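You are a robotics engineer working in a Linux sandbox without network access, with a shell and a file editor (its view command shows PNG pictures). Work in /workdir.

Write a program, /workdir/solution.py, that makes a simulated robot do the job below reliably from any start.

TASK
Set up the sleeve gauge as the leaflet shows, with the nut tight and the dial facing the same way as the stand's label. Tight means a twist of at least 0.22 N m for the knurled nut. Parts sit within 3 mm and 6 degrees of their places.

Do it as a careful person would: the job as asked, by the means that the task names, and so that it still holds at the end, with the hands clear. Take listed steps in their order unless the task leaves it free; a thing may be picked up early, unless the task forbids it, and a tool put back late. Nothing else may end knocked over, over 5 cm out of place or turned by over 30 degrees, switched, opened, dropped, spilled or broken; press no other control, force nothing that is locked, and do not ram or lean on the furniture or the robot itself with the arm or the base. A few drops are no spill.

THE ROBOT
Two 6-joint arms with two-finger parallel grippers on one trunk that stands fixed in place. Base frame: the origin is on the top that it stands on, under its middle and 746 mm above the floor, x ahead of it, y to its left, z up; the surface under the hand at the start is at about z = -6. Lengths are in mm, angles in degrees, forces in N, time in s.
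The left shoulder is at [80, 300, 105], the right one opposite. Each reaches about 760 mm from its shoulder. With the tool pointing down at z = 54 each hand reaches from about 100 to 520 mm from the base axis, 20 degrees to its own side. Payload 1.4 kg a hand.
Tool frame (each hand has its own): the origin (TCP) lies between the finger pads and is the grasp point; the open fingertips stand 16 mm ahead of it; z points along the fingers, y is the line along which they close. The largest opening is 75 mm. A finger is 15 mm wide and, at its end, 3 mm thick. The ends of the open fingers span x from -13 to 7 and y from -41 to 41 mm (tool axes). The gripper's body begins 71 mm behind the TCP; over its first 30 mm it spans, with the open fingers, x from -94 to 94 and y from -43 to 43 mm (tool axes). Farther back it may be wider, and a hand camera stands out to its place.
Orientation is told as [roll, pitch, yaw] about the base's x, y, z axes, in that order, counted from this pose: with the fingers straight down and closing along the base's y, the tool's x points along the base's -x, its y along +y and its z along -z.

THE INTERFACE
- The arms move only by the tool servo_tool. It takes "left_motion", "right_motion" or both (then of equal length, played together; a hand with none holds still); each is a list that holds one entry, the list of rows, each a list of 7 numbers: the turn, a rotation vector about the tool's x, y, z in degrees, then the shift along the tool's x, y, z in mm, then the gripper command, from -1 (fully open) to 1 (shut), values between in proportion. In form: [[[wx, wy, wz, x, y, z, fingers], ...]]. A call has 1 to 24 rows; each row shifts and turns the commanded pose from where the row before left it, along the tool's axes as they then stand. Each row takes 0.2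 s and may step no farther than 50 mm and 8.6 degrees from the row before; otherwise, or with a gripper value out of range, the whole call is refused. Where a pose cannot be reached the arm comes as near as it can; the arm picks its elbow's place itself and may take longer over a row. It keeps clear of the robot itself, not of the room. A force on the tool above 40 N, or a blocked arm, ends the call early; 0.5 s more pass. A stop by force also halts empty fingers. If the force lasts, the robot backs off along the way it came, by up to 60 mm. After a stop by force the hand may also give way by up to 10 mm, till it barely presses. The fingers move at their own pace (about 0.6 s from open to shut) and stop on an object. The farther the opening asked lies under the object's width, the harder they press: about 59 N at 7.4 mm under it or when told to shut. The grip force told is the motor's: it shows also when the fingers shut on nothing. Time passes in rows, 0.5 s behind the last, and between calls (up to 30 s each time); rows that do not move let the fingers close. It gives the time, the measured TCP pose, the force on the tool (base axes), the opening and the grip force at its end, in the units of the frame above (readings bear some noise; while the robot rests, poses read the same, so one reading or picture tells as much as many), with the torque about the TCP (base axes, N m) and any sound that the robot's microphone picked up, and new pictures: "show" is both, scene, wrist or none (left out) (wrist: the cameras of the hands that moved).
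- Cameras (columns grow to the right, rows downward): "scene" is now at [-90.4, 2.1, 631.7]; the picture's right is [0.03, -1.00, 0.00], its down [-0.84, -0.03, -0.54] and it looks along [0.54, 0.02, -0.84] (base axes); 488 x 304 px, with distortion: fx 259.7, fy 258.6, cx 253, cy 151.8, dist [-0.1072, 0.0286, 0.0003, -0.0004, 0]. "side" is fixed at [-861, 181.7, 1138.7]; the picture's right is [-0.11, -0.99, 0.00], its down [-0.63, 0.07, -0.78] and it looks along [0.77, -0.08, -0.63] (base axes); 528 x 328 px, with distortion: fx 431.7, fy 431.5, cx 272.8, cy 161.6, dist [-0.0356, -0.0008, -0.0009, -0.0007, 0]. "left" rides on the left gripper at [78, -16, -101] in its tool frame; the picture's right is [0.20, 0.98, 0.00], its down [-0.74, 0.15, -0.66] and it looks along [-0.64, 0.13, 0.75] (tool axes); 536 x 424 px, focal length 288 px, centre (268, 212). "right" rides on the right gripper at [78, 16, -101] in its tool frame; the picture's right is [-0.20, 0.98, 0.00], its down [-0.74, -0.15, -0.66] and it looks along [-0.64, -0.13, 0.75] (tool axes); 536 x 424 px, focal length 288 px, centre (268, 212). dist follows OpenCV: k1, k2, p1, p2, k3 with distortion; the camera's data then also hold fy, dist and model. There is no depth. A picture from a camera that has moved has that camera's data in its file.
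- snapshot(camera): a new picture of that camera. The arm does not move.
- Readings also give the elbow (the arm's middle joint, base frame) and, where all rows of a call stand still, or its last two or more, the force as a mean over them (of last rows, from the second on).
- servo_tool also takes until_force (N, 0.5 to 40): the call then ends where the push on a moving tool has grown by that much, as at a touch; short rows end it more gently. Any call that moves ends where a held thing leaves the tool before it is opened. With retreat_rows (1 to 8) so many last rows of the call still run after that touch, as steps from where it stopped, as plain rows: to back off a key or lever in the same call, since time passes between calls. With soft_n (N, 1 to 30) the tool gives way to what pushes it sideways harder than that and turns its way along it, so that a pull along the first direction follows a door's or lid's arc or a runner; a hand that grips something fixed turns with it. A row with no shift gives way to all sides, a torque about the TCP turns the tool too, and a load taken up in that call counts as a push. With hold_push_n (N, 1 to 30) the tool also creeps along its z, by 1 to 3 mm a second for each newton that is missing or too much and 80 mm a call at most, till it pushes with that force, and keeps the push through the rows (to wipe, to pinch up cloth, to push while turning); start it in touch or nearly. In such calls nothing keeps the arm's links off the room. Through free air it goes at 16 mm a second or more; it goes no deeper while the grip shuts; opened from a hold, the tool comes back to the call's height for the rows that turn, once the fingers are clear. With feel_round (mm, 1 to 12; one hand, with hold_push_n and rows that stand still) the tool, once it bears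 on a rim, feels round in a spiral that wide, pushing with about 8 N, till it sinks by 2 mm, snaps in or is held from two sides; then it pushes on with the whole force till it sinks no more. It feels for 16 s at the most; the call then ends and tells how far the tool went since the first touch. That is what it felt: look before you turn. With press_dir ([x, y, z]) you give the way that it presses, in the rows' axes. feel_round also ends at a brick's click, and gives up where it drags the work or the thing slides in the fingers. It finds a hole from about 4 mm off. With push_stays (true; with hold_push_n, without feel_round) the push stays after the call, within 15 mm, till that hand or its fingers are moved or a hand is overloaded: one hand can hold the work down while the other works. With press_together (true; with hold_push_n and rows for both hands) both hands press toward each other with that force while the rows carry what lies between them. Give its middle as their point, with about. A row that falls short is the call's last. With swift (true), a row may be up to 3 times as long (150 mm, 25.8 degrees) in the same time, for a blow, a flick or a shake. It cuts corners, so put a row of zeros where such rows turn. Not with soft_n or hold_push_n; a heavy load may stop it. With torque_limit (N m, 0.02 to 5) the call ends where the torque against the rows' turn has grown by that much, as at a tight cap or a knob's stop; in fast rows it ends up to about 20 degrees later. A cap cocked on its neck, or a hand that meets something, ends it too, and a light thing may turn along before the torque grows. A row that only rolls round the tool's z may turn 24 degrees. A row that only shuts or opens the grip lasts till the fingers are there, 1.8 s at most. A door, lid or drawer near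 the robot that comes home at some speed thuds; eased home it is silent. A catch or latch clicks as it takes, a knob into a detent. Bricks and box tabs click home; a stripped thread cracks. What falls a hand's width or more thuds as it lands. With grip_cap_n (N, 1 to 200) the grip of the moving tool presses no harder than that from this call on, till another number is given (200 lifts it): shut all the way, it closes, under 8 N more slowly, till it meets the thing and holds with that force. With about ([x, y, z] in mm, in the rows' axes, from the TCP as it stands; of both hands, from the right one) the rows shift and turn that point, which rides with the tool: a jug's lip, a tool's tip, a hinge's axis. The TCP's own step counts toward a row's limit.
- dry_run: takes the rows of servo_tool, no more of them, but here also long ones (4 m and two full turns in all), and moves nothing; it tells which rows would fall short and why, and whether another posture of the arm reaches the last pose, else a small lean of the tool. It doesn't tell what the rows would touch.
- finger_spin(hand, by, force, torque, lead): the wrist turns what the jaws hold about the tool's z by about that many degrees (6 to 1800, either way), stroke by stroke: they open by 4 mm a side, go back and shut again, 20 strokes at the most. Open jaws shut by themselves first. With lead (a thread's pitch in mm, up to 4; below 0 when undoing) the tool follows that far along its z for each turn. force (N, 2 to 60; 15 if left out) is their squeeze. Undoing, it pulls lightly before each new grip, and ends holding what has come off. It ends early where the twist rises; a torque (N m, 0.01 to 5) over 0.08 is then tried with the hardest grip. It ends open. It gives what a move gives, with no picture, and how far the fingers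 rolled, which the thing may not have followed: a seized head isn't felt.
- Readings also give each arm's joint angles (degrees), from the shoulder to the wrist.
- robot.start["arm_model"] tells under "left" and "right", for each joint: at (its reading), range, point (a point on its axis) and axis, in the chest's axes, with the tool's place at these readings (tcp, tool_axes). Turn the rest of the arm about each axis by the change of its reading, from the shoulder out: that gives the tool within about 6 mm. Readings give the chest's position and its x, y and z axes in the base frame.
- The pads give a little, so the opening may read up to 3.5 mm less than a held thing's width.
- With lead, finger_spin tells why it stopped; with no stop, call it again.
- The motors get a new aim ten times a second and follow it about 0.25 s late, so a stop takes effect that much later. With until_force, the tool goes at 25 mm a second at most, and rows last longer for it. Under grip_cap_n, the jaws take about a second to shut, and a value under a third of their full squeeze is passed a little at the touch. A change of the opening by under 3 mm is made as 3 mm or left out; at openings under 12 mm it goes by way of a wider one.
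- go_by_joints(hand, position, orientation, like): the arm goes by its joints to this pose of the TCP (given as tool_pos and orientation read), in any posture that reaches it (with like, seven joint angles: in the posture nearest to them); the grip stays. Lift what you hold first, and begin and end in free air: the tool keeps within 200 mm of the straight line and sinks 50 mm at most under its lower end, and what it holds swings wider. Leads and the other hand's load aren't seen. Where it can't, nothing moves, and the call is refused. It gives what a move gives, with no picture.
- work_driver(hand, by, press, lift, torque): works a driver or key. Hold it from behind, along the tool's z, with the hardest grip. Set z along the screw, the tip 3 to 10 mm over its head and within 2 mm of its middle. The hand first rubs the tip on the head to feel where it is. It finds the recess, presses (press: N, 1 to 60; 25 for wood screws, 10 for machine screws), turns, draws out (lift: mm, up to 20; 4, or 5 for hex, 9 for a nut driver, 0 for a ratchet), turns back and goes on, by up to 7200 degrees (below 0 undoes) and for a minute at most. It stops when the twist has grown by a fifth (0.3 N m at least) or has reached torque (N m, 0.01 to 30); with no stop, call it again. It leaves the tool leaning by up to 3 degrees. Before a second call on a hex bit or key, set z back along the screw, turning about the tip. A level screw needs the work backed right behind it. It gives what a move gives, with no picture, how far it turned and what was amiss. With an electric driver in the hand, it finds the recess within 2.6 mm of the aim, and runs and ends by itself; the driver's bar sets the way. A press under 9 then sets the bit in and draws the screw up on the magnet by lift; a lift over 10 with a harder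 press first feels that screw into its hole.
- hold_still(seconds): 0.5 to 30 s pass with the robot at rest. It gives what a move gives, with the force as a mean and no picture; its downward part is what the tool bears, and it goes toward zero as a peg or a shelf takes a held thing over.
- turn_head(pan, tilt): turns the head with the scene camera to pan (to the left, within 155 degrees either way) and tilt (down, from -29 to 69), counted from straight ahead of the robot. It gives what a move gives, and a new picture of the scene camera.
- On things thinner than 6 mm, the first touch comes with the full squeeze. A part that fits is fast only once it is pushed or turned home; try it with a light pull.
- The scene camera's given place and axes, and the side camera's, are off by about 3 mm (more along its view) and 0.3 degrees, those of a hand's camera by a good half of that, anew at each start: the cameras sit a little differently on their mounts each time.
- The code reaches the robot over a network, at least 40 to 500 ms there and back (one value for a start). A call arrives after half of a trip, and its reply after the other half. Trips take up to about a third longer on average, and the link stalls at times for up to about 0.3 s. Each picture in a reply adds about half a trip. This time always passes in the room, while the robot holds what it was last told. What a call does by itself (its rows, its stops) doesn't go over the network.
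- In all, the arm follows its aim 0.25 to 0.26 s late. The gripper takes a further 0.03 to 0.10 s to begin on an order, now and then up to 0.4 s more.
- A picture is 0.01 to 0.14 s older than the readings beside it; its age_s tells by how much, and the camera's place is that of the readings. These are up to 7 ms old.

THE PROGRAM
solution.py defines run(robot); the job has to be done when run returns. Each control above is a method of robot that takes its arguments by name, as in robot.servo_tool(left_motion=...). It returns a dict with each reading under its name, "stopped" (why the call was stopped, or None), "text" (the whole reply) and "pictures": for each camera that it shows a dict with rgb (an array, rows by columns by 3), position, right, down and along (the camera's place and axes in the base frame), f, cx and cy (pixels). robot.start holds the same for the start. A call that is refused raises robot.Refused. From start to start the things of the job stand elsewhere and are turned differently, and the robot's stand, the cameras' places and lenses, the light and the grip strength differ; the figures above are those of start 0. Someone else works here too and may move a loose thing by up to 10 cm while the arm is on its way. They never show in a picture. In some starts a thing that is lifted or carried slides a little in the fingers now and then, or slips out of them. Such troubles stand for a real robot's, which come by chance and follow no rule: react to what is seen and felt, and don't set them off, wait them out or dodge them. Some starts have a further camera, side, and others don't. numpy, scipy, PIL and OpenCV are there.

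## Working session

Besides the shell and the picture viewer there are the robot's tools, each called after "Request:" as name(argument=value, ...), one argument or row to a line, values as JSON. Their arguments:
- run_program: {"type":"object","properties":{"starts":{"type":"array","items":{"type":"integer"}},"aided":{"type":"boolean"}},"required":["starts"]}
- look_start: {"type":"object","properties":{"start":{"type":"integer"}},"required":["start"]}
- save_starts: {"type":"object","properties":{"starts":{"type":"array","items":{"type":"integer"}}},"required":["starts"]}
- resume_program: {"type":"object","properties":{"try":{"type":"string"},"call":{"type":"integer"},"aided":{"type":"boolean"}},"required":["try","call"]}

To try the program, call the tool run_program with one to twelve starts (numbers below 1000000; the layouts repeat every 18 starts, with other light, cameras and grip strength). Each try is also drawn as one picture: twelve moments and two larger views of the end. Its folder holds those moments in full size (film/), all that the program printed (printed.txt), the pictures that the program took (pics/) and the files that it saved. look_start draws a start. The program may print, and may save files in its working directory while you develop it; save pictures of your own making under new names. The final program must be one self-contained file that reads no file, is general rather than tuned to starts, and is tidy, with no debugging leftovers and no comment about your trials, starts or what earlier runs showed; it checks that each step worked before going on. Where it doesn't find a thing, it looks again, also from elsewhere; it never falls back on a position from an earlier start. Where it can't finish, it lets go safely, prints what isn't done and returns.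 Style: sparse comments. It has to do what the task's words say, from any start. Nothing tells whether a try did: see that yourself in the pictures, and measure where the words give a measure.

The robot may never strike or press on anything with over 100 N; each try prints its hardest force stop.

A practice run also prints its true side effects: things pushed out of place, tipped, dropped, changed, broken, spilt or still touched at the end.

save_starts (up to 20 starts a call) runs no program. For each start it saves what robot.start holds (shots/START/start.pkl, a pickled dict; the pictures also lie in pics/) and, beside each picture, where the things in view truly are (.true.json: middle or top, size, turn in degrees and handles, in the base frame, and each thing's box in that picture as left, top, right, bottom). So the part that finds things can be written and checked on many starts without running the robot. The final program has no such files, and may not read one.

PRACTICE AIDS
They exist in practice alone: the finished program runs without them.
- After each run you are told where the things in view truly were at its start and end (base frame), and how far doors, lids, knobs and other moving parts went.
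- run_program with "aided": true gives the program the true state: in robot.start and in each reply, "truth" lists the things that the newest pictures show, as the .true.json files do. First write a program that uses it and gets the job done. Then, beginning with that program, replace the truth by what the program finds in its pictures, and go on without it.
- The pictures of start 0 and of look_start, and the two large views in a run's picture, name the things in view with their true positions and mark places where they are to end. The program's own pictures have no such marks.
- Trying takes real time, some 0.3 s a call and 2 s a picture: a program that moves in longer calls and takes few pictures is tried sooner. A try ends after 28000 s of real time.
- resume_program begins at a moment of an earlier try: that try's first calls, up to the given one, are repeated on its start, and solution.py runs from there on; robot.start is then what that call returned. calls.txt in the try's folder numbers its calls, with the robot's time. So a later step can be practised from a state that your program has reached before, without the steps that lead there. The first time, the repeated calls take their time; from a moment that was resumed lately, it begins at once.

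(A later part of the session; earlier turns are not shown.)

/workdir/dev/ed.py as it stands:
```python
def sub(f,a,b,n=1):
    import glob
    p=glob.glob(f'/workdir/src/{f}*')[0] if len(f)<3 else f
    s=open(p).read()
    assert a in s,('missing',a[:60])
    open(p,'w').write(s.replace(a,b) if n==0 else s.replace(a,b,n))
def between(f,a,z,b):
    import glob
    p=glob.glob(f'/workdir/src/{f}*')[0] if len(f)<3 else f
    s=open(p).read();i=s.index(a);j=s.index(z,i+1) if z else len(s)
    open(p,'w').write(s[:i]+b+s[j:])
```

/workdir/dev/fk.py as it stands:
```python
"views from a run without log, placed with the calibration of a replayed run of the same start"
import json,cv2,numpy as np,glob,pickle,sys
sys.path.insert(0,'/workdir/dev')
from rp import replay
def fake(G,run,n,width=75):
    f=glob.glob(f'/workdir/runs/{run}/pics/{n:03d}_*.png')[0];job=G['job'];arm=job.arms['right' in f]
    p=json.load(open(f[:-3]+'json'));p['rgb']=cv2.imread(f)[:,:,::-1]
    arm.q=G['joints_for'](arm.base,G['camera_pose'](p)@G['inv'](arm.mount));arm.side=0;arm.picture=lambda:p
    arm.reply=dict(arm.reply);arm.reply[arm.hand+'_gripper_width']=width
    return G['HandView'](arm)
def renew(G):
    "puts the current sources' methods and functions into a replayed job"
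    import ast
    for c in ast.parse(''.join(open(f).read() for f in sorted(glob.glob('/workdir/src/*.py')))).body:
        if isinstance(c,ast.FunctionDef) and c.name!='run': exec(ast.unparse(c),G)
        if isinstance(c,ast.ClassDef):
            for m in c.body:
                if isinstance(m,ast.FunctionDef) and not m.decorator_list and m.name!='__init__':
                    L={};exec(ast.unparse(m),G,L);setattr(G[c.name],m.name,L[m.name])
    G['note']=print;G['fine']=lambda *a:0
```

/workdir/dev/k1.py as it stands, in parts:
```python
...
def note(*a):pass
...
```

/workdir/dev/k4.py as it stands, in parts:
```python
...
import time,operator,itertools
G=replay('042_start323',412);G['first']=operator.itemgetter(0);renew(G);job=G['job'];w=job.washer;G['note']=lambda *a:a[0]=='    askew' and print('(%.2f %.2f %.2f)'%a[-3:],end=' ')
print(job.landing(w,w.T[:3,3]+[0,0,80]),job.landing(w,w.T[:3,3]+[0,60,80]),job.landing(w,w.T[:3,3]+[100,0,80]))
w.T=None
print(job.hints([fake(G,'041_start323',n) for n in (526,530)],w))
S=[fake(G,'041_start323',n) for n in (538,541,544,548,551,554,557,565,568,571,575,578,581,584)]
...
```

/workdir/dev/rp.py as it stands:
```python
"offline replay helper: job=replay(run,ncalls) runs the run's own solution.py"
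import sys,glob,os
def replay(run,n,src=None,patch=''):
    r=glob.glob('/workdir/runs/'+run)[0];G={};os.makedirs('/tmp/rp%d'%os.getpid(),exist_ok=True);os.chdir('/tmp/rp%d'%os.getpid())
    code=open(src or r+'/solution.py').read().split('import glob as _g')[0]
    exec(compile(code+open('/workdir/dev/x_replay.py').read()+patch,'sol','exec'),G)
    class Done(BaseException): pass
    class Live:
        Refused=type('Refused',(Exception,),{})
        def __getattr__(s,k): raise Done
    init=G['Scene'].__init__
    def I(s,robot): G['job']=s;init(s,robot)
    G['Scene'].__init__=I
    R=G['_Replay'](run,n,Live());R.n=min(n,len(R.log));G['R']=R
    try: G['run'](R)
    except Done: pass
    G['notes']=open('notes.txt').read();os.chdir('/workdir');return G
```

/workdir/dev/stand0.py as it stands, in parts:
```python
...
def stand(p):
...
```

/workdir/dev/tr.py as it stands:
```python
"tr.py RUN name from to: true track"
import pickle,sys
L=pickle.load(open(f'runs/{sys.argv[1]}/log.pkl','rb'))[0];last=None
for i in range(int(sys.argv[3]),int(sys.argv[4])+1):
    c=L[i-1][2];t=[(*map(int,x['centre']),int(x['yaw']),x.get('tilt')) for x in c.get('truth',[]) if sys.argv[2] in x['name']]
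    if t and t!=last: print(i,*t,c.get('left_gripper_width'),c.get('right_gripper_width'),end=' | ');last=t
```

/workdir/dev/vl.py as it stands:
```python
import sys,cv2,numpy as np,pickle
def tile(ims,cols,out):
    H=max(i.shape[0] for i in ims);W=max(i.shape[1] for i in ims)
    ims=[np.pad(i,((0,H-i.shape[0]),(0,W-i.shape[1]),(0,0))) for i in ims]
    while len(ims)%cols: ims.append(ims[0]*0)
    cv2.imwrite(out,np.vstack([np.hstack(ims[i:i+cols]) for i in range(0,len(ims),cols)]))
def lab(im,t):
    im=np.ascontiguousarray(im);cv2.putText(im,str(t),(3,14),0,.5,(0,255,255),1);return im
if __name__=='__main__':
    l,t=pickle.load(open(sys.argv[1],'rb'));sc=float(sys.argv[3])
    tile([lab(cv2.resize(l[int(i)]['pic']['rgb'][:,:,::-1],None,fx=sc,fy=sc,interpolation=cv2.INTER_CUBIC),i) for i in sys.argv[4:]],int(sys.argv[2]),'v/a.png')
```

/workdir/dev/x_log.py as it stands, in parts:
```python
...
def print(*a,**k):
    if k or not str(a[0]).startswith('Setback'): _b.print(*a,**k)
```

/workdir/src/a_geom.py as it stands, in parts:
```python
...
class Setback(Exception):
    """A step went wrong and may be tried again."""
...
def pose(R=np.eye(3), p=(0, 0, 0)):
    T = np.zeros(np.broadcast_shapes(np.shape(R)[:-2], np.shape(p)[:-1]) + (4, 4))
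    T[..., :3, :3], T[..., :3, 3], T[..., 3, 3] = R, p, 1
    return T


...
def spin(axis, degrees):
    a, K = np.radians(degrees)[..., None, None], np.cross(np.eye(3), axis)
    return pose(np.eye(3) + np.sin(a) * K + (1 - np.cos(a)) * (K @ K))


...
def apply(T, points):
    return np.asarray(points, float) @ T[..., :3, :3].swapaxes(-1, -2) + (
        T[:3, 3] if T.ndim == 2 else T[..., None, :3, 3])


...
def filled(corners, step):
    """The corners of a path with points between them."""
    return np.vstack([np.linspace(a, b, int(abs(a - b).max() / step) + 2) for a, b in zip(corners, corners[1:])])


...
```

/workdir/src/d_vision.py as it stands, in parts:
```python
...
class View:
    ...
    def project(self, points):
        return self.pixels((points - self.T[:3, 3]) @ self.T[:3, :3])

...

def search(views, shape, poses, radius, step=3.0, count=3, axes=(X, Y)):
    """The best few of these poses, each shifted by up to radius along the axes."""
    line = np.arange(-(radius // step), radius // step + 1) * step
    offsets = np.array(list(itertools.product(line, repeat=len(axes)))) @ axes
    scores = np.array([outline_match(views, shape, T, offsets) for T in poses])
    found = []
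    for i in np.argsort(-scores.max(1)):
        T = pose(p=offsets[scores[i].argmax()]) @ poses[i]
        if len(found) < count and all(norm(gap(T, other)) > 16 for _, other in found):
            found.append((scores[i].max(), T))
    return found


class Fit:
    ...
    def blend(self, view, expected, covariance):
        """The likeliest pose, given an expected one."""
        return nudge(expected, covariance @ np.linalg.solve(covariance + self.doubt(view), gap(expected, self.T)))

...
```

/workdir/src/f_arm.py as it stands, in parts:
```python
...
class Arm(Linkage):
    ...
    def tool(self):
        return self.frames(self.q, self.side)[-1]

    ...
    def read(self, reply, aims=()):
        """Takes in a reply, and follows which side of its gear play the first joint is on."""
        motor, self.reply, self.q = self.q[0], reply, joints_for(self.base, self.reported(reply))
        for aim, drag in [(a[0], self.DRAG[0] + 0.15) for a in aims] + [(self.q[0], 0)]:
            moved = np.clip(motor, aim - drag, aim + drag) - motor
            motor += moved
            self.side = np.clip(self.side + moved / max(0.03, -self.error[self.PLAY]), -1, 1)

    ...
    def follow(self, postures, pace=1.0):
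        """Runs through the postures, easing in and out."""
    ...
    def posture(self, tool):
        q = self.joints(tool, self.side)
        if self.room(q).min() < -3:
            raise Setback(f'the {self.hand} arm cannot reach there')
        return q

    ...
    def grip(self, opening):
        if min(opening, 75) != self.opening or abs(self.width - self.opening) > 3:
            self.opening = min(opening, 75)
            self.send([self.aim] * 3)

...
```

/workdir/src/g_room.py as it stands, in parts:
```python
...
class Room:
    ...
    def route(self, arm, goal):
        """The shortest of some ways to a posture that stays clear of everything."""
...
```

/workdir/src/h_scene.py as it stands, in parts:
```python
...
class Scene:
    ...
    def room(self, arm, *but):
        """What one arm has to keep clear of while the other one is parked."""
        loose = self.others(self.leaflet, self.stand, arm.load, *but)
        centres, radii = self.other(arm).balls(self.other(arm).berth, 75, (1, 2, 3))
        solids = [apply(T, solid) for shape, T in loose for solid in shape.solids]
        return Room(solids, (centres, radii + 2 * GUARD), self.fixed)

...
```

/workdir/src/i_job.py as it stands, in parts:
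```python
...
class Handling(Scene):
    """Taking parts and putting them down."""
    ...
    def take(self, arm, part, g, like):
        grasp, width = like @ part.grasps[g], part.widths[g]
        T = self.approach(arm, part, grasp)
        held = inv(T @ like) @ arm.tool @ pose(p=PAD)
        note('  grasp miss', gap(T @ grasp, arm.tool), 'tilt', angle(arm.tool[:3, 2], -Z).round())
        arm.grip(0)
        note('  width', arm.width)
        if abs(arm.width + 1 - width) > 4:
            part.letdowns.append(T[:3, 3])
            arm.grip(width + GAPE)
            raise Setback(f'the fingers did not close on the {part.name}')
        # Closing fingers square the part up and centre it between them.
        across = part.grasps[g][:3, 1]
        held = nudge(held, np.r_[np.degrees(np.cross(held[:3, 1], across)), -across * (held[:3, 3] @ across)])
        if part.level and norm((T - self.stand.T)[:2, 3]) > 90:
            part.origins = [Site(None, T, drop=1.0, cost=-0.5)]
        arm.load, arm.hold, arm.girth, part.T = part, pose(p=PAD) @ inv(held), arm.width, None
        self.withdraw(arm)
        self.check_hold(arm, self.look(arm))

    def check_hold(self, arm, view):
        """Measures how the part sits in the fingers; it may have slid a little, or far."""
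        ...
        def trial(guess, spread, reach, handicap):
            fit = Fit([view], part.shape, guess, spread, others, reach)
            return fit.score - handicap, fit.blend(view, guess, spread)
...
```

View /workdir/v/a.png

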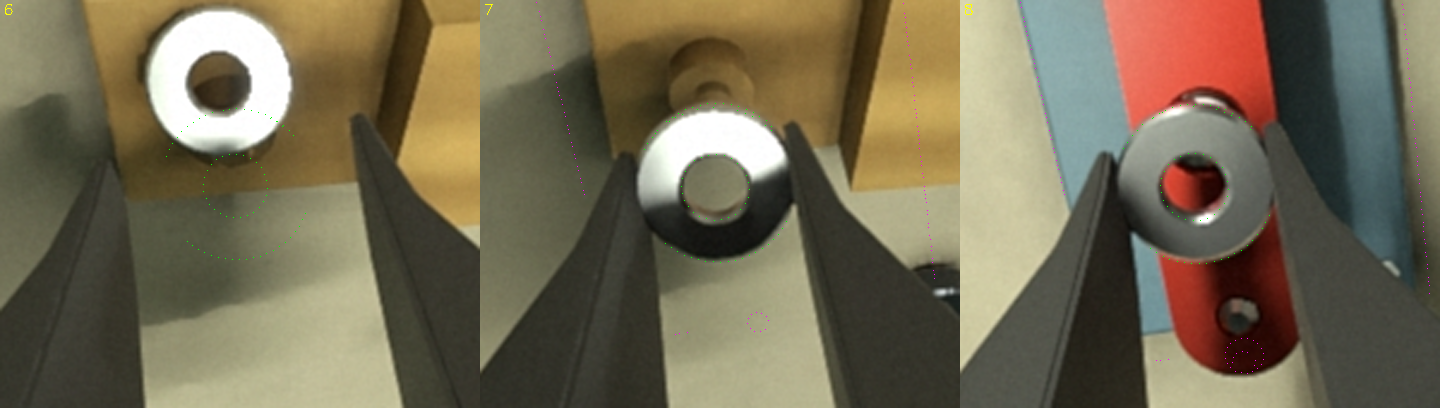

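```bash
cd /workdir && cat > /tmp/e.py <<'E'
import sys;sys.path.insert(0,'/workdir/dev')
from ed import *
between('i','\n        def trial(guess','        if part in (self.nut, self.dial) and self.vote','''        slides = pose(p=np.mgrid[-30:31:10, 0:1, -30:31:10].reshape(3, -1, 1).T + PAD)
        poses = tool @ slides @ spin(Y, np.arange(-42, 43, 6)[:, None]) @ pose(p=-PAD) @ arm.hold
        guesses = search([view], part.shape, poses.reshape(-1, 4, 4), 6, 1.5, 6, tool[:3, [0, 2]].T)
        trials = []
        for guess, spread, reach in [(T, firm, 6), (T, slid, 16)] + [(guess, slid, 8) for _, guess in guesses]:
            fit = Fit([view], part.shape, guess, spread, others, reach)
            handicap = 0.06 * (spread is slid) + 0.05 * (guess is not T)
            trials.append((fit.score - handicap, fit.blend(view, guess, spread)))
        note('    hold', part.name, f'{trials[0][0]:.2f} n0', [round(float(t), 2) for t in (trials[1][0], max(trials[2:], key=first)[0])], gap(arm.hold, inv(tool) @ max(trials, key=first)[1]), 'SLID' * int(max(trials, key=first)[0] > trials[0][0]))
        arm.hold = inv(tool) @ max(trials, key=first)[1]
''')
E
python /tmp/e.py; cat > dev/k7.py <<'E'
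"new check_hold on the hold views of an old run"
from fk import *
import ast,textwrap
src=''.join(open(f).read() for f in sorted(glob.glob('/workdir/src/*.py')));t=ast.parse(src)
fn=lambda name:ast.unparse([n for n in ast.walk(t) if isinstance(n,ast.FunctionDef) and n.name==name][0])
patch='\nimport operator;first=operator.itemgetter(0)\n'+fn('search').replace('def search','def search2')+'\n'+fn('check_hold').replace('search(','search2(').replace("'    hold'","'NEW'")+'''
_o=Handling.check_hold
def _n(s,arm,view):
    h=arm.hold
    try: check_hold(s,arm,view)
    except Setback: note('NEW OVER')
    arm.hold=h;_o(s,arm,view)
Handling.check_hold=_n
'''
G=replay(sys.argv[1],9999,patch=patch);open(f'/tmp/k7_{sys.argv[1]}.txt','w').write(''.join(l+'\n' for l in G['notes'].split('\n') if 'NEW' in l))
E
export OMP_NUM_THREADS=1; rm -f /tmp/k7_*; echo 040_start212 038_start55 038_start58 040_start203 042_start341 040_start208 | tr ' ' '\n' | timeout 570 xargs -P2 -n1 python dev/k7.py; cat /tmp/k7_* | wc -l; grep -E "SLID|OVER" /tmp/k7_*; cat /tmp/k7_* | python -c "
import sys,re,numpy as np
A=np.array([[float(x) for x in re.search(r'(\S+) n0 \[(.*?), (.*?)\]',l).groups()] for l in sys.stdin if 'n0' in l]);print(np.percentile(A[:,1:]-A[:,:1],[50,90,99,100],axis=0))"
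```

```text
The gauge is set up.
The gauge is set up.
The gauge is set up.
The gauge is set up.
The gauge is set up.
The gauge is set up.
98
[[-0.06   -0.11  ]
 [-0.04   -0.08  ]
 [-0.0197 -0.0597]
 [-0.01   -0.05  ]]
```

```bash
cd /workdir; dev/b && python -c "import solution"; rm -f notes.txt
```

```text
(no output)
```

Request:
run_program(
  starts=[361,362,363,364,373,376],
  aided=true,
)

```text
start 361: the program ran to its end; ended at 1349 s after 838 calls; force stops 0; side effects: none; picture: runs/045_start361/film.png
truly, at the start (base frame, mm): vee block middle [151.0, -7.0, 9.0], turned 123.0 degrees; brass spacer middle [280.0, 213.0, 21.0], turned -66.0 degrees; gauge arm middle [144.0, -155.0, 0.0], turned 109.0 degrees; thick washer middle [355.0, -251.0, 19.0], turned -95.0 degrees; dial gauge middle [426.0, 20.0, 3.0], turned 89.0 degrees; knurled nut middle [432.0, 141.0, 3.0], turned 36.0 degrees; dial holder middle [358.0, -211.0, 9.0], turned -95.0 degrees; leaflet middle [622.0, 92.0, 126.0], turned -89.0 degrees
truly, at the end (base frame, mm): vee block middle [249.0, 114.0, 31.0], turned 99.0 degrees; test sleeve middle [249.0, 114.0, 48.0], turned -81.0 degrees; brass spacer middle [261.0, 40.0, 43.0], turned -97.0 degrees; gauge arm middle [258.0, 53.0, 77.0], turned -81.0 degrees; thick washer middle [260.0, 41.0, 86.0], turned -75.0 degrees; dial gauge middle [249.0, 115.0, 106.0], turned -81.0 degrees; knurled nut middle [260.0, 40.0, 98.0], turned 59.0 degrees; sleeve rest middle [260.0, 382.0, 5.0], turned -95.0 degrees; dial holder middle [358.0, -211.0, 9.0], turned -95.0 degrees
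The gauge is set up.

start 362: the program ran to its end; ended at 1309 s after 839 calls; force stops 0; side effects: none; picture: runs/045_start362/film.png
truly, at the start (base frame, mm): vee block middle [275.0, 216.0, 13.0], turned 164.0 degrees; test sleeve middle [373.0, 306.0, 27.0], turned -113.0 degrees; brass spacer middle [188.0, 154.0, 26.0], turned 86.0 degrees; gauge arm middle [259.0, -311.0, 4.0], turned -35.0 degrees; thick washer middle [446.0, -147.0, 23.0], turned -55.0 degrees; dial gauge middle [109.0, 84.0, 7.0], turned 123.0 degrees; knurled nut middle [392.0, 120.0, 7.0], turned 49.0 degrees; sleeve rest middle [373.0, 306.0, 9.0], turned -113.0 degrees; dial holder middle [423.0, -114.0, 13.0], turned -55.0 degrees; leaflet middle [642.0, 121.0, 131.0], turned -73.0 degrees
truly, at the end (base frame, mm): vee block middle [271.0, 80.0, 35.0], turned 103.0 degrees; test sleeve middle [271.0, 80.0, 53.0], turned -77.0 degrees; brass spacer middle [289.0, 6.0, 48.0], turned 127.0 degrees; gauge arm middle [286.0, 19.0, 81.0], turned -77.0 degrees; thick washer middle [289.0, 7.0, 90.0], turned 49.0 degrees; dial gauge middle [273.0, 80.0, 110.0], turned -77.0 degrees; knurled nut middle [289.0, 7.0, 102.0], turned 81.0 degrees; sleeve rest middle [373.0, 306.0, 9.0], turned -113.0 degrees; dial holder middle [423.0, -114.0, 13.0], turned -55.0 degrees
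The gauge is set up.

start 363: the program ran to its end; ended at 1322 s after 783 calls; force stops 0; side effects: none; picture: runs/045_start363/film.png
truly, at the start (base frame, mm): vee block middle [533.0, 299.0, 13.0], turned -2.0 degrees; test sleeve middle [346.0, 218.0, 27.0], turned -136.0 degrees; brass spacer middle [467.0, -49.0, 26.0], turned 49.0 degrees; gauge arm middle [229.0, -332.0, 4.0], turned 17.0 degrees; thick washer middle [375.0, -241.0, 23.0], turned -108.0 degrees; dial gauge middle [427.0, 69.0, 7.0], turned -148.0 degrees; knurled nut middle [179.0, 127.0, 7.0], turned -15.0 degrees; sleeve rest middle [346.0, 218.0, 9.0], turned -136.0 degrees; dial holder middle [387.0, -203.0, 13.0], turned -108.0 degrees; leaflet middle [619.0, -142.0, 131.0], turned -109.0 degrees
truly, at the end (base frame, mm): vee block middle [303.0, 40.0, 35.0], turned -102.0 degrees; test sleeve middle [303.0, 40.0, 53.0], turned -102.0 degrees; brass spacer middle [287.0, -33.0, 48.0], turned 65.0 degrees; gauge arm middle [289.0, -20.0, 81.0], turned -102.0 degrees; dial gauge middle [303.0, 41.0, 110.0], turned -102.0 degrees; knurled nut middle [287.0, -33.0, 102.0], turned 14.0 degrees; sleeve rest middle [346.0, 218.0, 9.0], turned -136.0 degrees; dial holder middle [387.0, -203.0, 13.0], turned -108.0 degrees
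The gauge is set up.

start 364: the program ran to its end; ended at 1223 s after 793 calls; force stops 0; side effects: none; picture: runs/045_start364/film.png
truly, at the start (base frame, mm): vee block middle [307.0, 212.0, 14.0], turned 96.0 degrees; test sleeve middle [205.0, 177.0, 28.0], turned -86.0 degrees; brass spacer middle [354.0, 22.0, 27.0], turned -65.0 degrees; gauge arm middle [111.0, -89.0, 5.0], turned -91.0 degrees; thick washer middle [459.0, -284.0, 24.0], turned -90.0 degrees; dial gauge middle [272.0, -189.0, 8.0], turned 62.0 degrees; knurled nut middle [315.0, -313.0, 8.0], turned -142.0 degrees; dial holder middle [459.0, -244.0, 14.0], turned -90.0 degrees; sleeve rest middle [205.0, 177.0, 10.0], turned -86.0 degrees; leaflet middle [543.0, 157.0, 132.0], turned -61.0 degrees
truly, at the end (base frame, mm): vee block middle [232.0, 23.0, 36.0], turned -77.0 degrees; test sleeve middle [232.0, 23.0, 54.0], turned 103.0 degrees; brass spacer middle [248.0, -50.0, 49.0], turned -52.0 degrees; gauge arm middle [246.0, -37.0, 82.0], turned -78.0 degrees; thick washer middle [248.0, -50.0, 91.0], turned 69.0 degrees; dial gauge middle [233.0, 24.0, 111.0], turned -77.0 degrees; knurled nut middle [248.0, -49.0, 103.0], turned -65.0 degrees; sleeve rest middle [205.0, 177.0, 10.0], turned -86.0 degrees; dial holder middle [459.0, -244.0, 14.0], turned -90.0 degrees; leaflet middle [543.0, 157.0, 132.0], turned -61.0 degrees
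The gauge is set up.

start 373: the program ran to its end; ended at 1659 s after 943 calls; force stops 0; side effects: none; picture: runs/045_start373/film.png
truly, at the start (base frame, mm): vee block middle [290.0, 181.0, 10.0], turned -156.0 degrees; test sleeve middle [246.0, 312.0, 24.0], turned -109.0 degrees; brass spacer middle [371.0, 36.0, 22.0], turned 19.0 degrees; gauge arm middle [34.0, -144.0, 1.0], turned -149.0 degrees; thick washer middle [402.0, -257.0, 20.0], turned -52.0 degrees; dial gauge middle [181.0, -50.0, 17.0], turned 64.0 degrees; knurled nut middle [421.0, -19.0, 4.0], turned -22.0 degrees; dial holder middle [377.0, -225.0, 10.0], turned -52.0 degrees; sleeve rest middle [246.0, 312.0, 6.0], turned -109.0 degrees; leaflet middle [610.0, 7.0, 127.0], turned -97.0 degrees
truly, at the end (base frame, mm): vee block middle [261.0, 39.0, 32.0], turned -82.0 degrees; test sleeve middle [261.0, 39.0, 49.0], turned -82.0 degrees; brass spacer middle [272.0, -35.0, 44.0], turned 58.0 degrees; gauge arm middle [271.0, -22.0, 78.0], turned -82.0 degrees; thick washer middle [273.0, -35.0, 87.0], turned 59.0 degrees; dial gauge middle [262.0, 40.0, 107.0], turned -81.0 degrees; knurled nut middle [272.0, -35.0, 99.0], turned 29.0 degrees; sleeve rest middle [246.0, 313.0, 6.0], turned -110.0 degrees; dial holder middle [377.0, -225.0, 10.0], turned -52.0 degrees
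The gauge is set up.

start 376: the program ran to its end; ended at 1313 s after 788 calls; force stops 0; side effects: none; picture: runs/045_start376/film.png
truly, at the start (base frame, mm): vee block middle [352.0, 193.0, 12.0], turned 161.0 degrees; test sleeve middle [532.0, 256.0, 26.0], turned -72.0 degrees; brass spacer middle [267.0, 165.0, 24.0], turned 102.0 degrees; gauge arm middle [295.0, -221.0, 3.0], turned -87.0 degrees; thick washer middle [424.0, -229.0, 22.0], turned -103.0 degrees; dial gauge middle [494.0, 95.0, 6.0], turned -121.0 degrees; knurled nut middle [189.0, 4.0, 6.0], turned 99.0 degrees; dial holder middle [433.0, -190.0, 12.0], turned -103.0 degrees; sleeve rest middle [532.0, 256.0, 8.0], turned -72.0 degrees; leaflet middle [647.0, -156.0, 130.0], turned -106.0 degrees
truly, at the end (base frame, mm): vee block middle [327.0, 57.0, 34.0], turned 75.0 degrees; test sleeve middle [328.0, 56.0, 52.0], turned -105.0 degrees; brass spacer middle [309.0, -16.0, 46.0], turned 87.0 degrees; gauge arm middle [312.0, -4.0, 80.0], turned -105.0 degrees; thick washer middle [309.0, -15.0, 89.0], turned -85.0 degrees; dial gauge middle [328.0, 57.0, 109.0], turned -104.0 degrees; knurled nut middle [309.0, -16.0, 101.0], turned 133.0 degrees; dial holder middle [433.0, -190.0, 12.0], turned -103.0 degrees; sleeve rest middle [532.0, 257.0, 8.0], turned -72.0 degrees
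The gauge is set up.
```

```bash
cd /workdir; dev/s 045; grep -E "SLID|askew" runs/045*/notes.txt | sed 's/runs.045_start//; s/.notes.txt//; s/  */ /g' | cut -c1-130; grep -h " lead " runs/045*/notes.txt | awk '$(NF-1)<0.46' | sed 's/  */ /g'
```

```text
361  |vee:L |sle:L |spa:L |gau:RsR |was:R |nut:L(180,t12.0) |dia:LsL [838/104] cpu103
362  |vee:L!25!aL |sle:L |spa:L |gau:R |was:R |nut:L(175,t6.0) |dia:LsL [839/106] cpu129
363  |vee:L |sle:L |spa:R |gau:RsR |was:R |nut:R(180,t12.0) |dia:R [783/98] cpu89
364  |vee:L |sle:L |spa:R |gau:R |was:R |nut:R(180,t6.0) |dia:RsL [793/98] cpu98
373 aa |vee:L |sle:L |spa:R |gau:R |was:R |nut:R(180,t6.0) |dia:aRsL [943/130] cpu222
376  |vee:L |sle:L |spa:R |gau:R |was:R |nut:R(180,t6.0) |dia:LsR [788/98] cpu98
361 [512/83] pull 155 1.2;362 [97/25] vee block is not where it was seen;362 [507/85] pull 140 1.7;363 [492/83] pull 155 2.1;364 [464/77] pull 155 1.7;373 [592/103] pull 145 1.0;376 [457/77] pull 140 1.9;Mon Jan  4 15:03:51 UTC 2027
362:[110/28] askew vee block [249.2 210.8 39.9] [1. 0.3 0.1] 1 0.10185881778724791 0.03456925663239657
373:[173/43] askew dial [17.4 4. 45.8] [-0.7 -0.1 0.7] 0 0.2887570274796869 0.28563515385585164
373:[183/46] askew dial [175.4 -57.3 29.1] [ 0.9 -0.4 0. ] 0.96 0.4634468786893046 0.5324366865182539
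373:[813/110] askew dial [176.1 -57.5 27.1] [ 0.9 -0.5 -0. ] 1 0.5364171599334479 0.6333399337616541
[110/28] lead vee block [275. 217. 15.] 0.03 0.03 True
[173/43] lead dial [ 23. -15. 9.] 0.13 0.13 True
[183/46] lead dial [183. -63. 20.] 0.43 0.43 False
```

```bash
cd /workdir && cat > dev/x_drop.py <<'E'
import random as _r
_put=Handling.put;_dropped=set()
def _p(s,arm,site,like):
    part=arm.load
    if part.name not in _dropped and site.base is not None and _r.random()<0.75:
        _dropped.add(part.name)
        path=filled(np.vstack([arm.q,*s.room(arm).route(arm,arm.posture(up(site.lift)@site.T@like@inv(arm.hold)))]),1)
        f=_r.uniform(0.25,1);arm.follow(path[1:max(2,int(f*len(path)))]);note('DROP',part.name,round(f,2),apply(inv(s.stand.T),arm.tool[:3,3]))
        part.T,part.level,arm.load=arm.tool@arm.hold,False,None
        arm.grip(arm.width+8);arm.grip(0);raise Setback('test drop')
    _dropped.add(part.name) if site.base is not None else 0
    _put(s,arm,site,like)
Handling.put=_p
E
dev/b x_drop && python -c "import solution"; rm -f notes.txt
```

```text
(no output)
```

Request:
run_program(
  starts=[0,1,2,3,4,5],
  aided=true,
)

```text
start 0: the program ran to its end; ended at 2235 s after 1351 calls; force stops 0; side effects: none; picture: runs/046_start0/film.png
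truly, at the start (base frame, mm): vee block middle [450.0, 109.0, 9.0], turned 19.0 degrees; test sleeve middle [322.0, 353.0, 23.0], turned -45.0 degrees; brass spacer middle [315.0, 273.0, 22.0], turned -175.0 degrees; gauge arm middle [178.0, -161.0, 0.0], turned 176.0 degrees; thick washer middle [454.0, -256.0, 19.0], turned -74.0 degrees; dial gauge middle [592.0, -152.0, 3.0], turned 57.0 degrees; knurled nut middle [201.0, 28.0, 3.0], turned -16.0 degrees; sleeve rest middle [322.0, 353.0, 5.0], turned -45.0 degrees; dial holder middle [443.0, -218.0, 9.0], turned -74.0 degrees; leaflet middle [633.0, 154.0, 127.0], turned -75.0 degrees
truly, at the end (base frame, mm): vee block middle [295.0, 110.0, 31.0], turned -80.0 degrees; test sleeve middle [294.0, 110.0, 49.0], turned -80.0 degrees; brass spacer middle [307.0, 37.0, 44.0], turned -168.0 degrees; gauge arm middle [305.0, 49.0, 77.0], turned -80.0 degrees; thick washer middle [307.0, 37.0, 86.0], turned 88.0 degrees; dial gauge middle [294.0, 110.0, 106.0], turned -80.0 degrees; knurled nut middle [307.0, 37.0, 98.0], turned 108.0 degrees; sleeve rest middle [322.0, 353.0, 5.0], turned -45.0 degrees; dial holder middle [443.0, -218.0, 9.0], turned -74.0 degrees
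The gauge is set up.

start 1: the program did not end by itself; ended at 1011 s after 509 calls; force stops 0; side effects: none; picture: runs/046_start1/film.png
truly, at the start (base frame, mm): vee block middle [151.0, -7.0, 6.0], turned 123.0 degrees; test sleeve middle [260.0, 383.0, 20.0], turned -95.0 degrees; brass spacer middle [280.0, 213.0, 19.0], turned -66.0 degrees; gauge arm middle [144.0, -155.0, -3.0], turned 109.0 degrees; thick washer middle [355.0, -251.0, 16.0], turned -95.0 degrees; dial gauge middle [426.0, 20.0, 0.0], turned 89.0 degrees; knurled nut middle [432.0, 141.0, 0.0], turned 36.0 degrees; dial holder middle [358.0, -211.0, 6.0], turned -95.0 degrees; sleeve rest middle [260.0, 383.0, 2.0], turned -95.0 degrees; leaflet middle [622.0, 92.0, 124.0], turned -89.0 degrees
truly, at the end (base frame, mm): vee block middle [248.0, 114.0, 28.0], turned -81.0 degrees; test sleeve middle [249.0, 115.0, 46.0], turned -81.0 degrees; brass spacer middle [694.0, 362.0, 8.0], turned -172.0 degrees; gauge arm middle [144.0, -155.0, -3.0], turned 109.0 degrees; thick washer middle [355.0, -251.0, 16.0], turned -95.0 degrees; dial gauge middle [426.0, 20.0, 0.0], turned 89.0 degrees; knurled nut middle [432.0, 141.0, 0.0], turned 36.0 degrees; dial holder middle [358.0, -211.0, 6.0], turned -95.0 degrees; leaflet middle [622.0, 92.0, 124.0], turned -89.0 degrees; sleeve rest middle [260.0, 382.0, 2.0], turned -95.0 degrees

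start 2: the program ran to its end; ended at 1673 s after 1002 calls; force stops 0; side effects: none; picture: runs/046_start2/film.png
truly, at the start (base frame, mm): vee block middle [275.0, 216.0, 11.0], turned 164.0 degrees; test sleeve middle [373.0, 306.0, 25.0], turned -113.0 degrees; brass spacer middle [188.0, 154.0, 24.0], turned 86.0 degrees; gauge arm middle [259.0, -311.0, 2.0], turned -35.0 degrees; thick washer middle [446.0, -147.0, 21.0], turned -55.0 degrees; dial gauge middle [109.0, 84.0, 5.0], turned 123.0 degrees; knurled nut middle [392.0, 120.0, 5.0], turned 49.0 degrees; sleeve rest middle [373.0, 306.0, 7.0], turned -113.0 degrees; dial holder middle [423.0, -114.0, 11.0], turned -55.0 degrees; leaflet middle [642.0, 121.0, 129.0], turned -73.0 degrees
truly, at the end (base frame, mm): vee block middle [271.0, 80.0, 33.0], turned 103.0 degrees; test sleeve middle [272.0, 80.0, 51.0], turned -77.0 degrees; brass spacer middle [289.0, 6.0, 46.0], turned 47.0 degrees; gauge arm middle [286.0, 19.0, 79.0], turned -77.0 degrees; thick washer middle [289.0, 7.0, 88.0], turned 15.0 degrees; dial gauge middle [272.0, 80.0, 109.0], turned -76.0 degrees; knurled nut middle [289.0, 7.0, 100.0], turned 23.0 degrees; sleeve rest middle [373.0, 307.0, 7.0], turned -112.0 degrees; dial holder middle [423.0, -114.0, 11.0], turned -55.0 degrees
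The gauge is set up.

start 3: the program ran to its end; ended at 1515 s after 1004 calls; force stops 0; side effects: none; picture: runs/046_start3/film.png
truly, at the start (base frame, mm): vee block middle [533.0, 299.0, 8.0], turned -2.0 degrees; test sleeve middle [346.0, 218.0, 21.0], turned -136.0 degrees; brass spacer middle [467.0, -49.0, 20.0], turned 49.0 degrees; gauge arm middle [229.0, -332.0, -1.0], turned 17.0 degrees; thick washer middle [375.0, -241.0, 18.0], turned -108.0 degrees; dial gauge middle [427.0, 69.0, 2.0], turned -148.0 degrees; knurled nut middle [179.0, 127.0, 2.0], turned -15.0 degrees; sleeve rest middle [346.0, 218.0, 4.0], turned -136.0 degrees; dial holder middle [387.0, -203.0, 8.0], turned -108.0 degrees; leaflet middle [619.0, -142.0, 125.0], turned -109.0 degrees
truly, at the end (base frame, mm): vee block middle [303.0, 40.0, 30.0], turned 78.0 degrees; test sleeve middle [301.0, 41.0, 47.0], turned 78.0 degrees; brass spacer middle [287.0, -33.0, 42.0], turned 53.0 degrees; gauge arm middle [290.0, -20.0, 76.0], turned -102.0 degrees; thick washer middle [287.0, -32.0, 84.0], turned -115.0 degrees; dial gauge middle [304.0, 41.0, 105.0], turned -101.0 degrees; knurled nut middle [287.0, -33.0, 96.0], turned -23.0 degrees; sleeve rest middle [346.0, 218.0, 4.0], turned -136.0 degrees; dial holder middle [387.0, -203.0, 8.0], turned -108.0 degrees
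The gauge is set up.

start 4: the program ran to its end; ended at 3309 s after 1871 calls; force stops 0; side effects: none; picture: runs/046_start4/film.png
truly, at the start (base frame, mm): vee block middle [307.0, 212.0, 12.0], turned 96.0 degrees; test sleeve middle [205.0, 177.0, 26.0], turned -86.0 degrees; brass spacer middle [354.0, 22.0, 24.0], turned -65.0 degrees; gauge arm middle [111.0, -89.0, 3.0], turned -91.0 degrees; thick washer middle [459.0, -284.0, 22.0], turned -90.0 degrees; dial gauge middle [272.0, -189.0, 6.0], turned 62.0 degrees; knurled nut middle [315.0, -313.0, 6.0], turned -142.0 degrees; dial holder middle [459.0, -244.0, 12.0], turned -90.0 degrees; leaflet middle [543.0, 157.0, 129.0], turned -61.0 degrees; sleeve rest middle [205.0, 177.0, 8.0], turned -86.0 degrees
truly, at the end (base frame, mm): vee block middle [232.0, 24.0, 34.0], turned 103.0 degrees; test sleeve middle [232.0, 24.0, 51.0], turned 103.0 degrees; brass spacer middle [248.0, -50.0, 46.0], turned -70.0 degrees; gauge arm middle [245.0, -38.0, 80.0], turned -77.0 degrees; thick washer middle [282.0, -55.0, 22.0], turned 72.0 degrees; dial gauge middle [272.0, -189.0, 6.0], turned 62.0 degrees; knurled nut middle [315.0, -313.0, 6.0], turned -142.0 degrees; sleeve rest middle [205.0, 177.0, 8.0], turned -86.0 degrees; dial holder middle [459.0, -244.0, 12.0], turned -90.0 degrees; leaflet middle [554.0, 164.0, 129.0], turned -62.0 degrees
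Not done: washer, nut, dial

start 5: the program ran to its end; ended at 2222 s after 1201 calls; force stops 0; side effects: none; picture: runs/046_start5/film.png
truly, at the start (base frame, mm): vee block middle [509.0, 55.0, 10.0], turned -145.0 degrees; test sleeve middle [286.0, 381.0, 23.0], turned -119.0 degrees; brass spacer middle [444.0, -33.0, 22.0], turned 93.0 degrees; gauge arm middle [286.0, -200.0, 1.0], turned -20.0 degrees; thick washer middle [506.0, -244.0, 20.0], turned -91.0 degrees; dial gauge middle [407.0, 186.0, 4.0], turned 155.0 degrees; knurled nut middle [386.0, -105.0, 4.0], turned 131.0 degrees; sleeve rest middle [286.0, 381.0, 6.0], turned -119.0 degrees; dial holder middle [506.0, -204.0, 10.0], turned -91.0 degrees; leaflet middle [671.0, -18.0, 127.0], turned -85.0 degrees
truly, at the end (base frame, mm): vee block middle [321.0, 98.0, 32.0], turned -87.0 degrees; test sleeve middle [320.0, 98.0, 49.0], turned -87.0 degrees; brass spacer middle [325.0, 23.0, 44.0], turned 86.0 degrees; gauge arm middle [324.0, 35.0, 78.0], turned -87.0 degrees; thick washer middle [325.0, 23.0, 86.0], turned -66.0 degrees; dial gauge middle [321.0, 97.0, 107.0], turned -86.0 degrees; knurled nut middle [325.0, 22.0, 98.0], turned -103.0 degrees; sleeve rest middle [286.0, 380.0, 6.0], turned -119.0 degrees; dial holder middle [507.0, -204.0, 10.0], turned -90.0 degrees
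The gauge is set up.
```

```bash
cd /workdir; cat runs/046_start1/printed.txt | tail; dmesg 2>/dev/null | tail -3; for s in 1 4; do echo "-- $s"; dev/n 046_start$s | grep -E "DROP|lead|SETBACK|==|cpu|STOP" | grep -v "test drop" | sed 's/  */ /g' | cut -c1-90 | tail -70 | tr '\n' ';'; done; tail -3 runs/046_start1/notes.txt
```

```text
-- 1
[82/22] lead washer [354 -251 25.] 0.69 0.69 True;[82/22] == vee block;[89/24] lead vee block [150 -7 15.] 0.54 0.54 True;[112/27] DROP vee block 0.54 [4.2 -64.1 128.5];[133/30] lead vee block [197 50 20.] 0.04 0.04 True;[156/35] lead vee block [-12 -105 20.] 0.02 0.02 True;[166/38] lead vee block [150 -7 15.] 0.65 0.65 False;[206/44] lead vee block [393 255 28.] 0.67 0.67 True;[247/51] == sleeve;[253/53] lead sleeve [259 383 29.] 0.77 0.77 True;[298/60] == spacer;[305/62] lead spacer [279 213 27.] 0.67 0.67 True;[324/65] DROP spacer 0.39 [-69.6 34.7 131.2];[342/68] lead spacer [281 136 39.] -0.08 -0.08 False;[360/73] lead spacer [279 213 27.] 0.02 0.02 True;[426/91] lead spacer [267 378 20.] 0.03 0.03 True;[439/94] lead spacer [355 -241 25.] 0.03 0.03 True;[449/97] lead spacer [360 -176 45.] -0.08 -0.08 False;[459/100] lead spacer [207 128 37.] -0.08 -0.08 False;[471/103] lead spacer [283 140 37.] -0.08 -0.08 False;[481/106] lead spacer [218 59 37.] -0.08 -0.08 False;[491/109] lead spacer [293 71 37.] -0.08 -0.08 False;[501/112] lead spacer [227 0 37.] -0.08 -0.08 False;-- 4
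[872/173] lead washer [459 -285 25.] 0.07 0.07 True;[946/192] lead washer [48 -9 20.] 0.36 0.36 False;[962/195] lead washer [33 189 20.] 0.10 0.10 True;[973/198] lead washer [75 189 20.] 0.09 0.09 True;[984/201] lead washer [657 -60 20.] 0.01 0.01 True;[994/204] lead washer [458 -274 25.] 0.06 0.06 True;[1005/207] lead washer [458 -209 45.] -0.01 -0.01 False;[1016/210] lead washer [188 34 37.] 0.19 0.19 False;[1027/213] lead washer [262 51 37.] 0.20 0.09 False;[1037/216] lead washer [204 -34 37.] 0.05 0.05 True;[1047/219] lead washer [278 -17 37.] 0.68 0.30 False;[1057/222] lead washer [217 -93 37.] 0.08 0.08 True;[1064/224] lead washer [291 -76 37.] 0.80 0.35 True;[1064/224] SETBACK the washer cannot be taken where it lies;[1077/227] lead washer [36 -8 20.] 0.41 0.35 False;[1096/232] lead washer [24 42 20.] 0.06 0.06 True;[1107/235] lead washer [18 -48 20.] 0.29 0.29 False;[1121/238] lead washer [281 -56 25.] 0.58 0.26 True;[1131/241] lead washer [247 -46 93.] 0.21 0.21 False;[1207/260] lead washer [32 -7 25.] 0.43 0.36 False;[1217/263] lead washer [48 -9 20.] 0.36 0.30 False;[1228/266] lead washer [33 189 20.] 0.11 0.11 True;[1239/269] lead washer [75 189 20.] 0.09 0.09 True;[1250/272] lead washer [660 -57 20.] 0.01 0.01 True;[1260/275] lead washer [458 -274 25.] 0.04 0.04 True;[1271/278] lead washer [458 -209 45.] -0.04 -0.04 False;[1282/281] lead washer [188 34 37.] 0.16 0.16 False;[1293/284] lead washer [262 51 37.] 0.13 0.13 True;[1303/287] lead washer [204 -34 37.] 0.04 0.04 True;[1313/290] lead washer [278 -17 37.] 0.09 0.09 True;[1323/293] lead washer [217 -93 37.] 0.09 0.09 True;[1333/296] lead washer [291 -76 37.] 0.75 0.33 True;[1333/296] SETBACK the washer cannot be taken where it lies;[1345/299] lead washer [38 -1 20.] 0.38 0.28 False;[1361/304] lead washer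 [18 -51 20.] 0.07 0.07 True;[1374/307] lead washer [36 30 20.] 0.33 0.28 False;[1386/310] lead washer [281 -56 25.] 0.83 0.37 True;[1396/313] lead washer [247 -46 93.] 0.19 0.19 False;[1470/332] lead washer [48 -12 20.] 0.36 0.26 False;[1485/335] lead washer [33 189 20.] 0.10 0.10 True;[1496/338] lead washer [75 189 20.] 0.10 0.10 True;[1507/341] lead washer [657 -60 20.] 0.01 0.01 True;[1517/344] lead washer [458 -274 25.] 0.07 0.07 True;[1528/347] lead washer [458 -209 45.] -0.04 -0.04 False;[1539/350] lead washer [188 34 37.] 0.19 0.19 False;[1550/353] lead washer [262 51 37.] 0.13 0.13 True;[1560/356] lead washer [204 -34 37.] 0.03 0.03 True;[1570/359] lead washer [278 -17 37.] 0.24 0.24 False;[1580/362] lead washer [217 -93 37.] 0.10 0.10 True;[1590/365] lead washer [291 -76 37.] 0.76 0.34 True;[1598/366] SETBACK the washer is not where it was seen;[1611/368] lead washer [280 -55 25.] 0.79 0.30 True;[1630/373] lead washer [27 39 20.] 0.06 0.06 True;[1642/376] lead washer [18 -48 20.] 0.08 0.08 True;[1652/379] lead washer [38 -1 20.] 0.41 0.29 False;[1662/382] lead washer [247 -46 93.] 0.07 0.03 True;[1733/401] lead washer [48 -9 20.] 0.33 0.24 False;[1748/404] lead washer [33 189 20.] 0.11 0.11 True;[1759/407] lead washer [78 189 20.] 0.09 0.09 True;[1770/410] lead washer [660 -60 20.] 0.01 0.01 True;[1780/413] lead washer [458 -274 25.] 0.06 0.06 True;[1791/416] lead washer [458 -209 45.] -0.05 -0.05 False;[1802/419] lead washer [188 34 37.] 0.16 0.16 False;[1813/422] lead washer [262 51 37.] 0.26 0.10 False;[1823/425] lead washer [204 -34 37.] 0.02 0.02 True;[1833/428] lead washer [278 -17 37.] 0.66 0.25 False;[1843/431] lead washer [217 -93 37.] 0.10 0.10 True;[1850/433] lead washer [291 -76 37.] 0.80 0.30 True;[1858/434] SETBACK the washer is not where it was seen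;[1871/434] cpu 506;[508/114]     spacer [310.  -3.  16.] 8 match joint 0.16 n 2 = 0.00
[508/114]     spacer [301. -16.  16.] 99 match joint 0.50 n 2 = 0.00
[508/114]     spacer [307.   6.  27.] 2 match joint 0.14 n 2 = 0.00
```

```bash
cd /workdir && python dev/tr.py 046_start4 leaflet 1 1871; echo; python dev/tr.py 046_start4 washer 1 1871; echo; dev/n 046_start4 | grep -E "leaflet"; dev/n 046_start4 | grep -v '~' | awk '/== washer/{p=1} p' | grep -vE "match joint|askew" | head -32 | sed 's/  */ /g' | cut -c1-130;  dev/n 046_start4 | grep -E "^\[(159[0-9]|185[0-9])/" | grep -v "match joint"| sed 's/  */ /g' | cut -c1-130
```

```text
1 (543, 157, 129, -61, 0) 74.9 74.9 | 261 (554, 164, 129, -62, 0) 74.9 40.9 | 
1 (459, -284, 22, -90, 0) 74.9 74.9 | 467 (458, -284, 22, -90, 0) 74.9 30.8 | 469 (457, -284, 71, -90, 0) 74.9 30.8 | 472 (371, -143, 109, -19, 1) 74.9 30.8 | 473 (258, -55, 143, 55, 4) 74.9 30.8 | 474 (282, -55, 22, 72, 0) 74.9 38.8 | 
[52/14] leaflet 16.71118243485689 0.47161886208174547 [0 0 -3.4 10.5 -13.2 0.]
[445/77] == washer
[452/79] lead washer [459 -285 25.] 0.67 0.67 True
[452/79] plan washer right grasp 7 site 1 cost 4.9 pick 0.2 put 0.7
[461/80] sight washer 0.65 n111 [-0.1 -0.1 0 -0.4 1.2 1.2] 
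[463/81] sight washer 0.65 n115 [-0.1 0 0 -0.5 1.5 1.5] 
[466/81] grasp miss [0.3 0 0 -0.8 -0.2 0.3] tilt 6.0
[467/81] width 30.8
[470/82] hold washer 0.58 n0 [0.4, 0.39] [0 -0.3 0 -0.7 -0.1 -0.6] 
[473/82] DROP washer 0.91 [34.3 7.9 135.3]
[475/82] SETBACK test drop
[485/84] sight stand 0.67 n260 [-0.1 0 0 0.3 0.6 0.5] 
[485/84] sight stand 0.55 n406 [0 0 -0.1 0.8 0.7 -0.3] 
[485/84] seated washer 0.18 n124 [0 2.3 -1.4 -0.] 0.20 [1.3 0.1 0.2 0.1 4.5 1.3]
[496/87] lead washer [247 -46 93.] 0.13 0.13 False
[514/92] lead washer [45 21 20.] 0.11 0.11 True
[527/95] lead washer [459 -285 25.] 0.09 0.09 True
[601/114] lead washer [48 -12 20.] 0.38 0.38 False
[616/117] lead washer [33 189 20.] 0.10 0.10 True
[627/120] lead washer [75 189 20.] 0.09 0.09 True
[638/123] lead washer [660 -60 20.] 0.01 0.01 True
[648/126] lead washer [459 -274 25.] 0.06 0.06 True
[658/129] lead washer [458 -209 45.] 0.02 0.02 False
[668/132] lead washer [189 34 37.] 0.21 0.21 False
[678/135] lead washer [263 51 37.] -0.08 -0.08 False
[689/138] lead washer [204 -34 37.] 0.02 0.02 True
[699/141] lead washer [278 -17 37.] 0.09 0.09 True
[709/144] lead washer [218 -93 37.] 0.12 0.12 False
[719/147] lead washer [292 -76 37.] 0.80 0.80 True
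[719/147] plan washer right grasp 10 site 1 cost 7.2 pick 2.1 put 1.1
[728/148] sight washer 0.67 n16 [0 0 0 -0.8 0 -0.1] 
[728/148] SETBACK the washer is not where it was seen
[741/150] lead washer [281 -56 25.] 0.80 0.68 True
[1590/365] askew washer [280.6 -55.8 24.6] [0.1 0.1 1.] 1 0.7409372868159451 0.7719022150675358
[1590/365] lead washer [291 -76 37.] 0.76 0.34 True
[1590/365] plan washer right grasp 10 site 1 cost 7.5 pick 2.3 put 1.3
[1598/366] sight washer 0.67 n18 [0 0 0 0.4 -1.2 0.] 
[1598/366] SETBACK the washer is not where it was seen
[1850/433] lead washer [291 -76 37.] 0.80 0.30 True
[1850/433] plan washer right grasp 10 site 1 cost 7.5 pick 2.3 put 1.3
[1858/434] sight washer 0.67 n19 [0 0 0 -0.4 -0.1 -0.1] 
[1858/434] SETBACK the washer is not where it was seen
```

```bash
cd /workdir && dev/n 046_start4 | grep -E "DROP" | head -3; cat > dev/k8.py <<'E'
from fk import *
from vl import tile,lab
G=replay('042_start323',100);job=G['job'];ims=[];print([a.base[:3,3] for a in job.arms])
for n in (588,592,596,1076):
    v=fake(G,'041_start323',n);im=v.rgb[:,:,::-1].astype(np.uint8).copy();print(v.T[:3,3])
    for s,c in zip(G['MAST'],((0,255,0),(0,0,255),(255,255,0))):
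        for k in (0,20): cv2.polylines(im,[v.project(s[k:k+20]).round().astype(np.int32)],True,c,1)
    ims.append(lab(im,str(n)))
tile(ims,2,'/workdir/v/a.png')
E
OMP_NUM_THREADS=1 python dev/k8.py
```

```text
[116/27] DROP vee block 0.63 [-96.3 43.9 67.9]
[260/51] DROP spacer 0.26 [-17.7 117.8 117.5]
[473/82] DROP washer 0.91 [34.3 7.9 135.3]
[array([ 60. , 299.9, 105.1]), array([  60. , -300.1,  105.1])]
[ 95.7 -78.1 208.7]
[114.8  37.  225.1]
[  74.9 -137.3  228.9]
[115.6  14.8 189.8]
```

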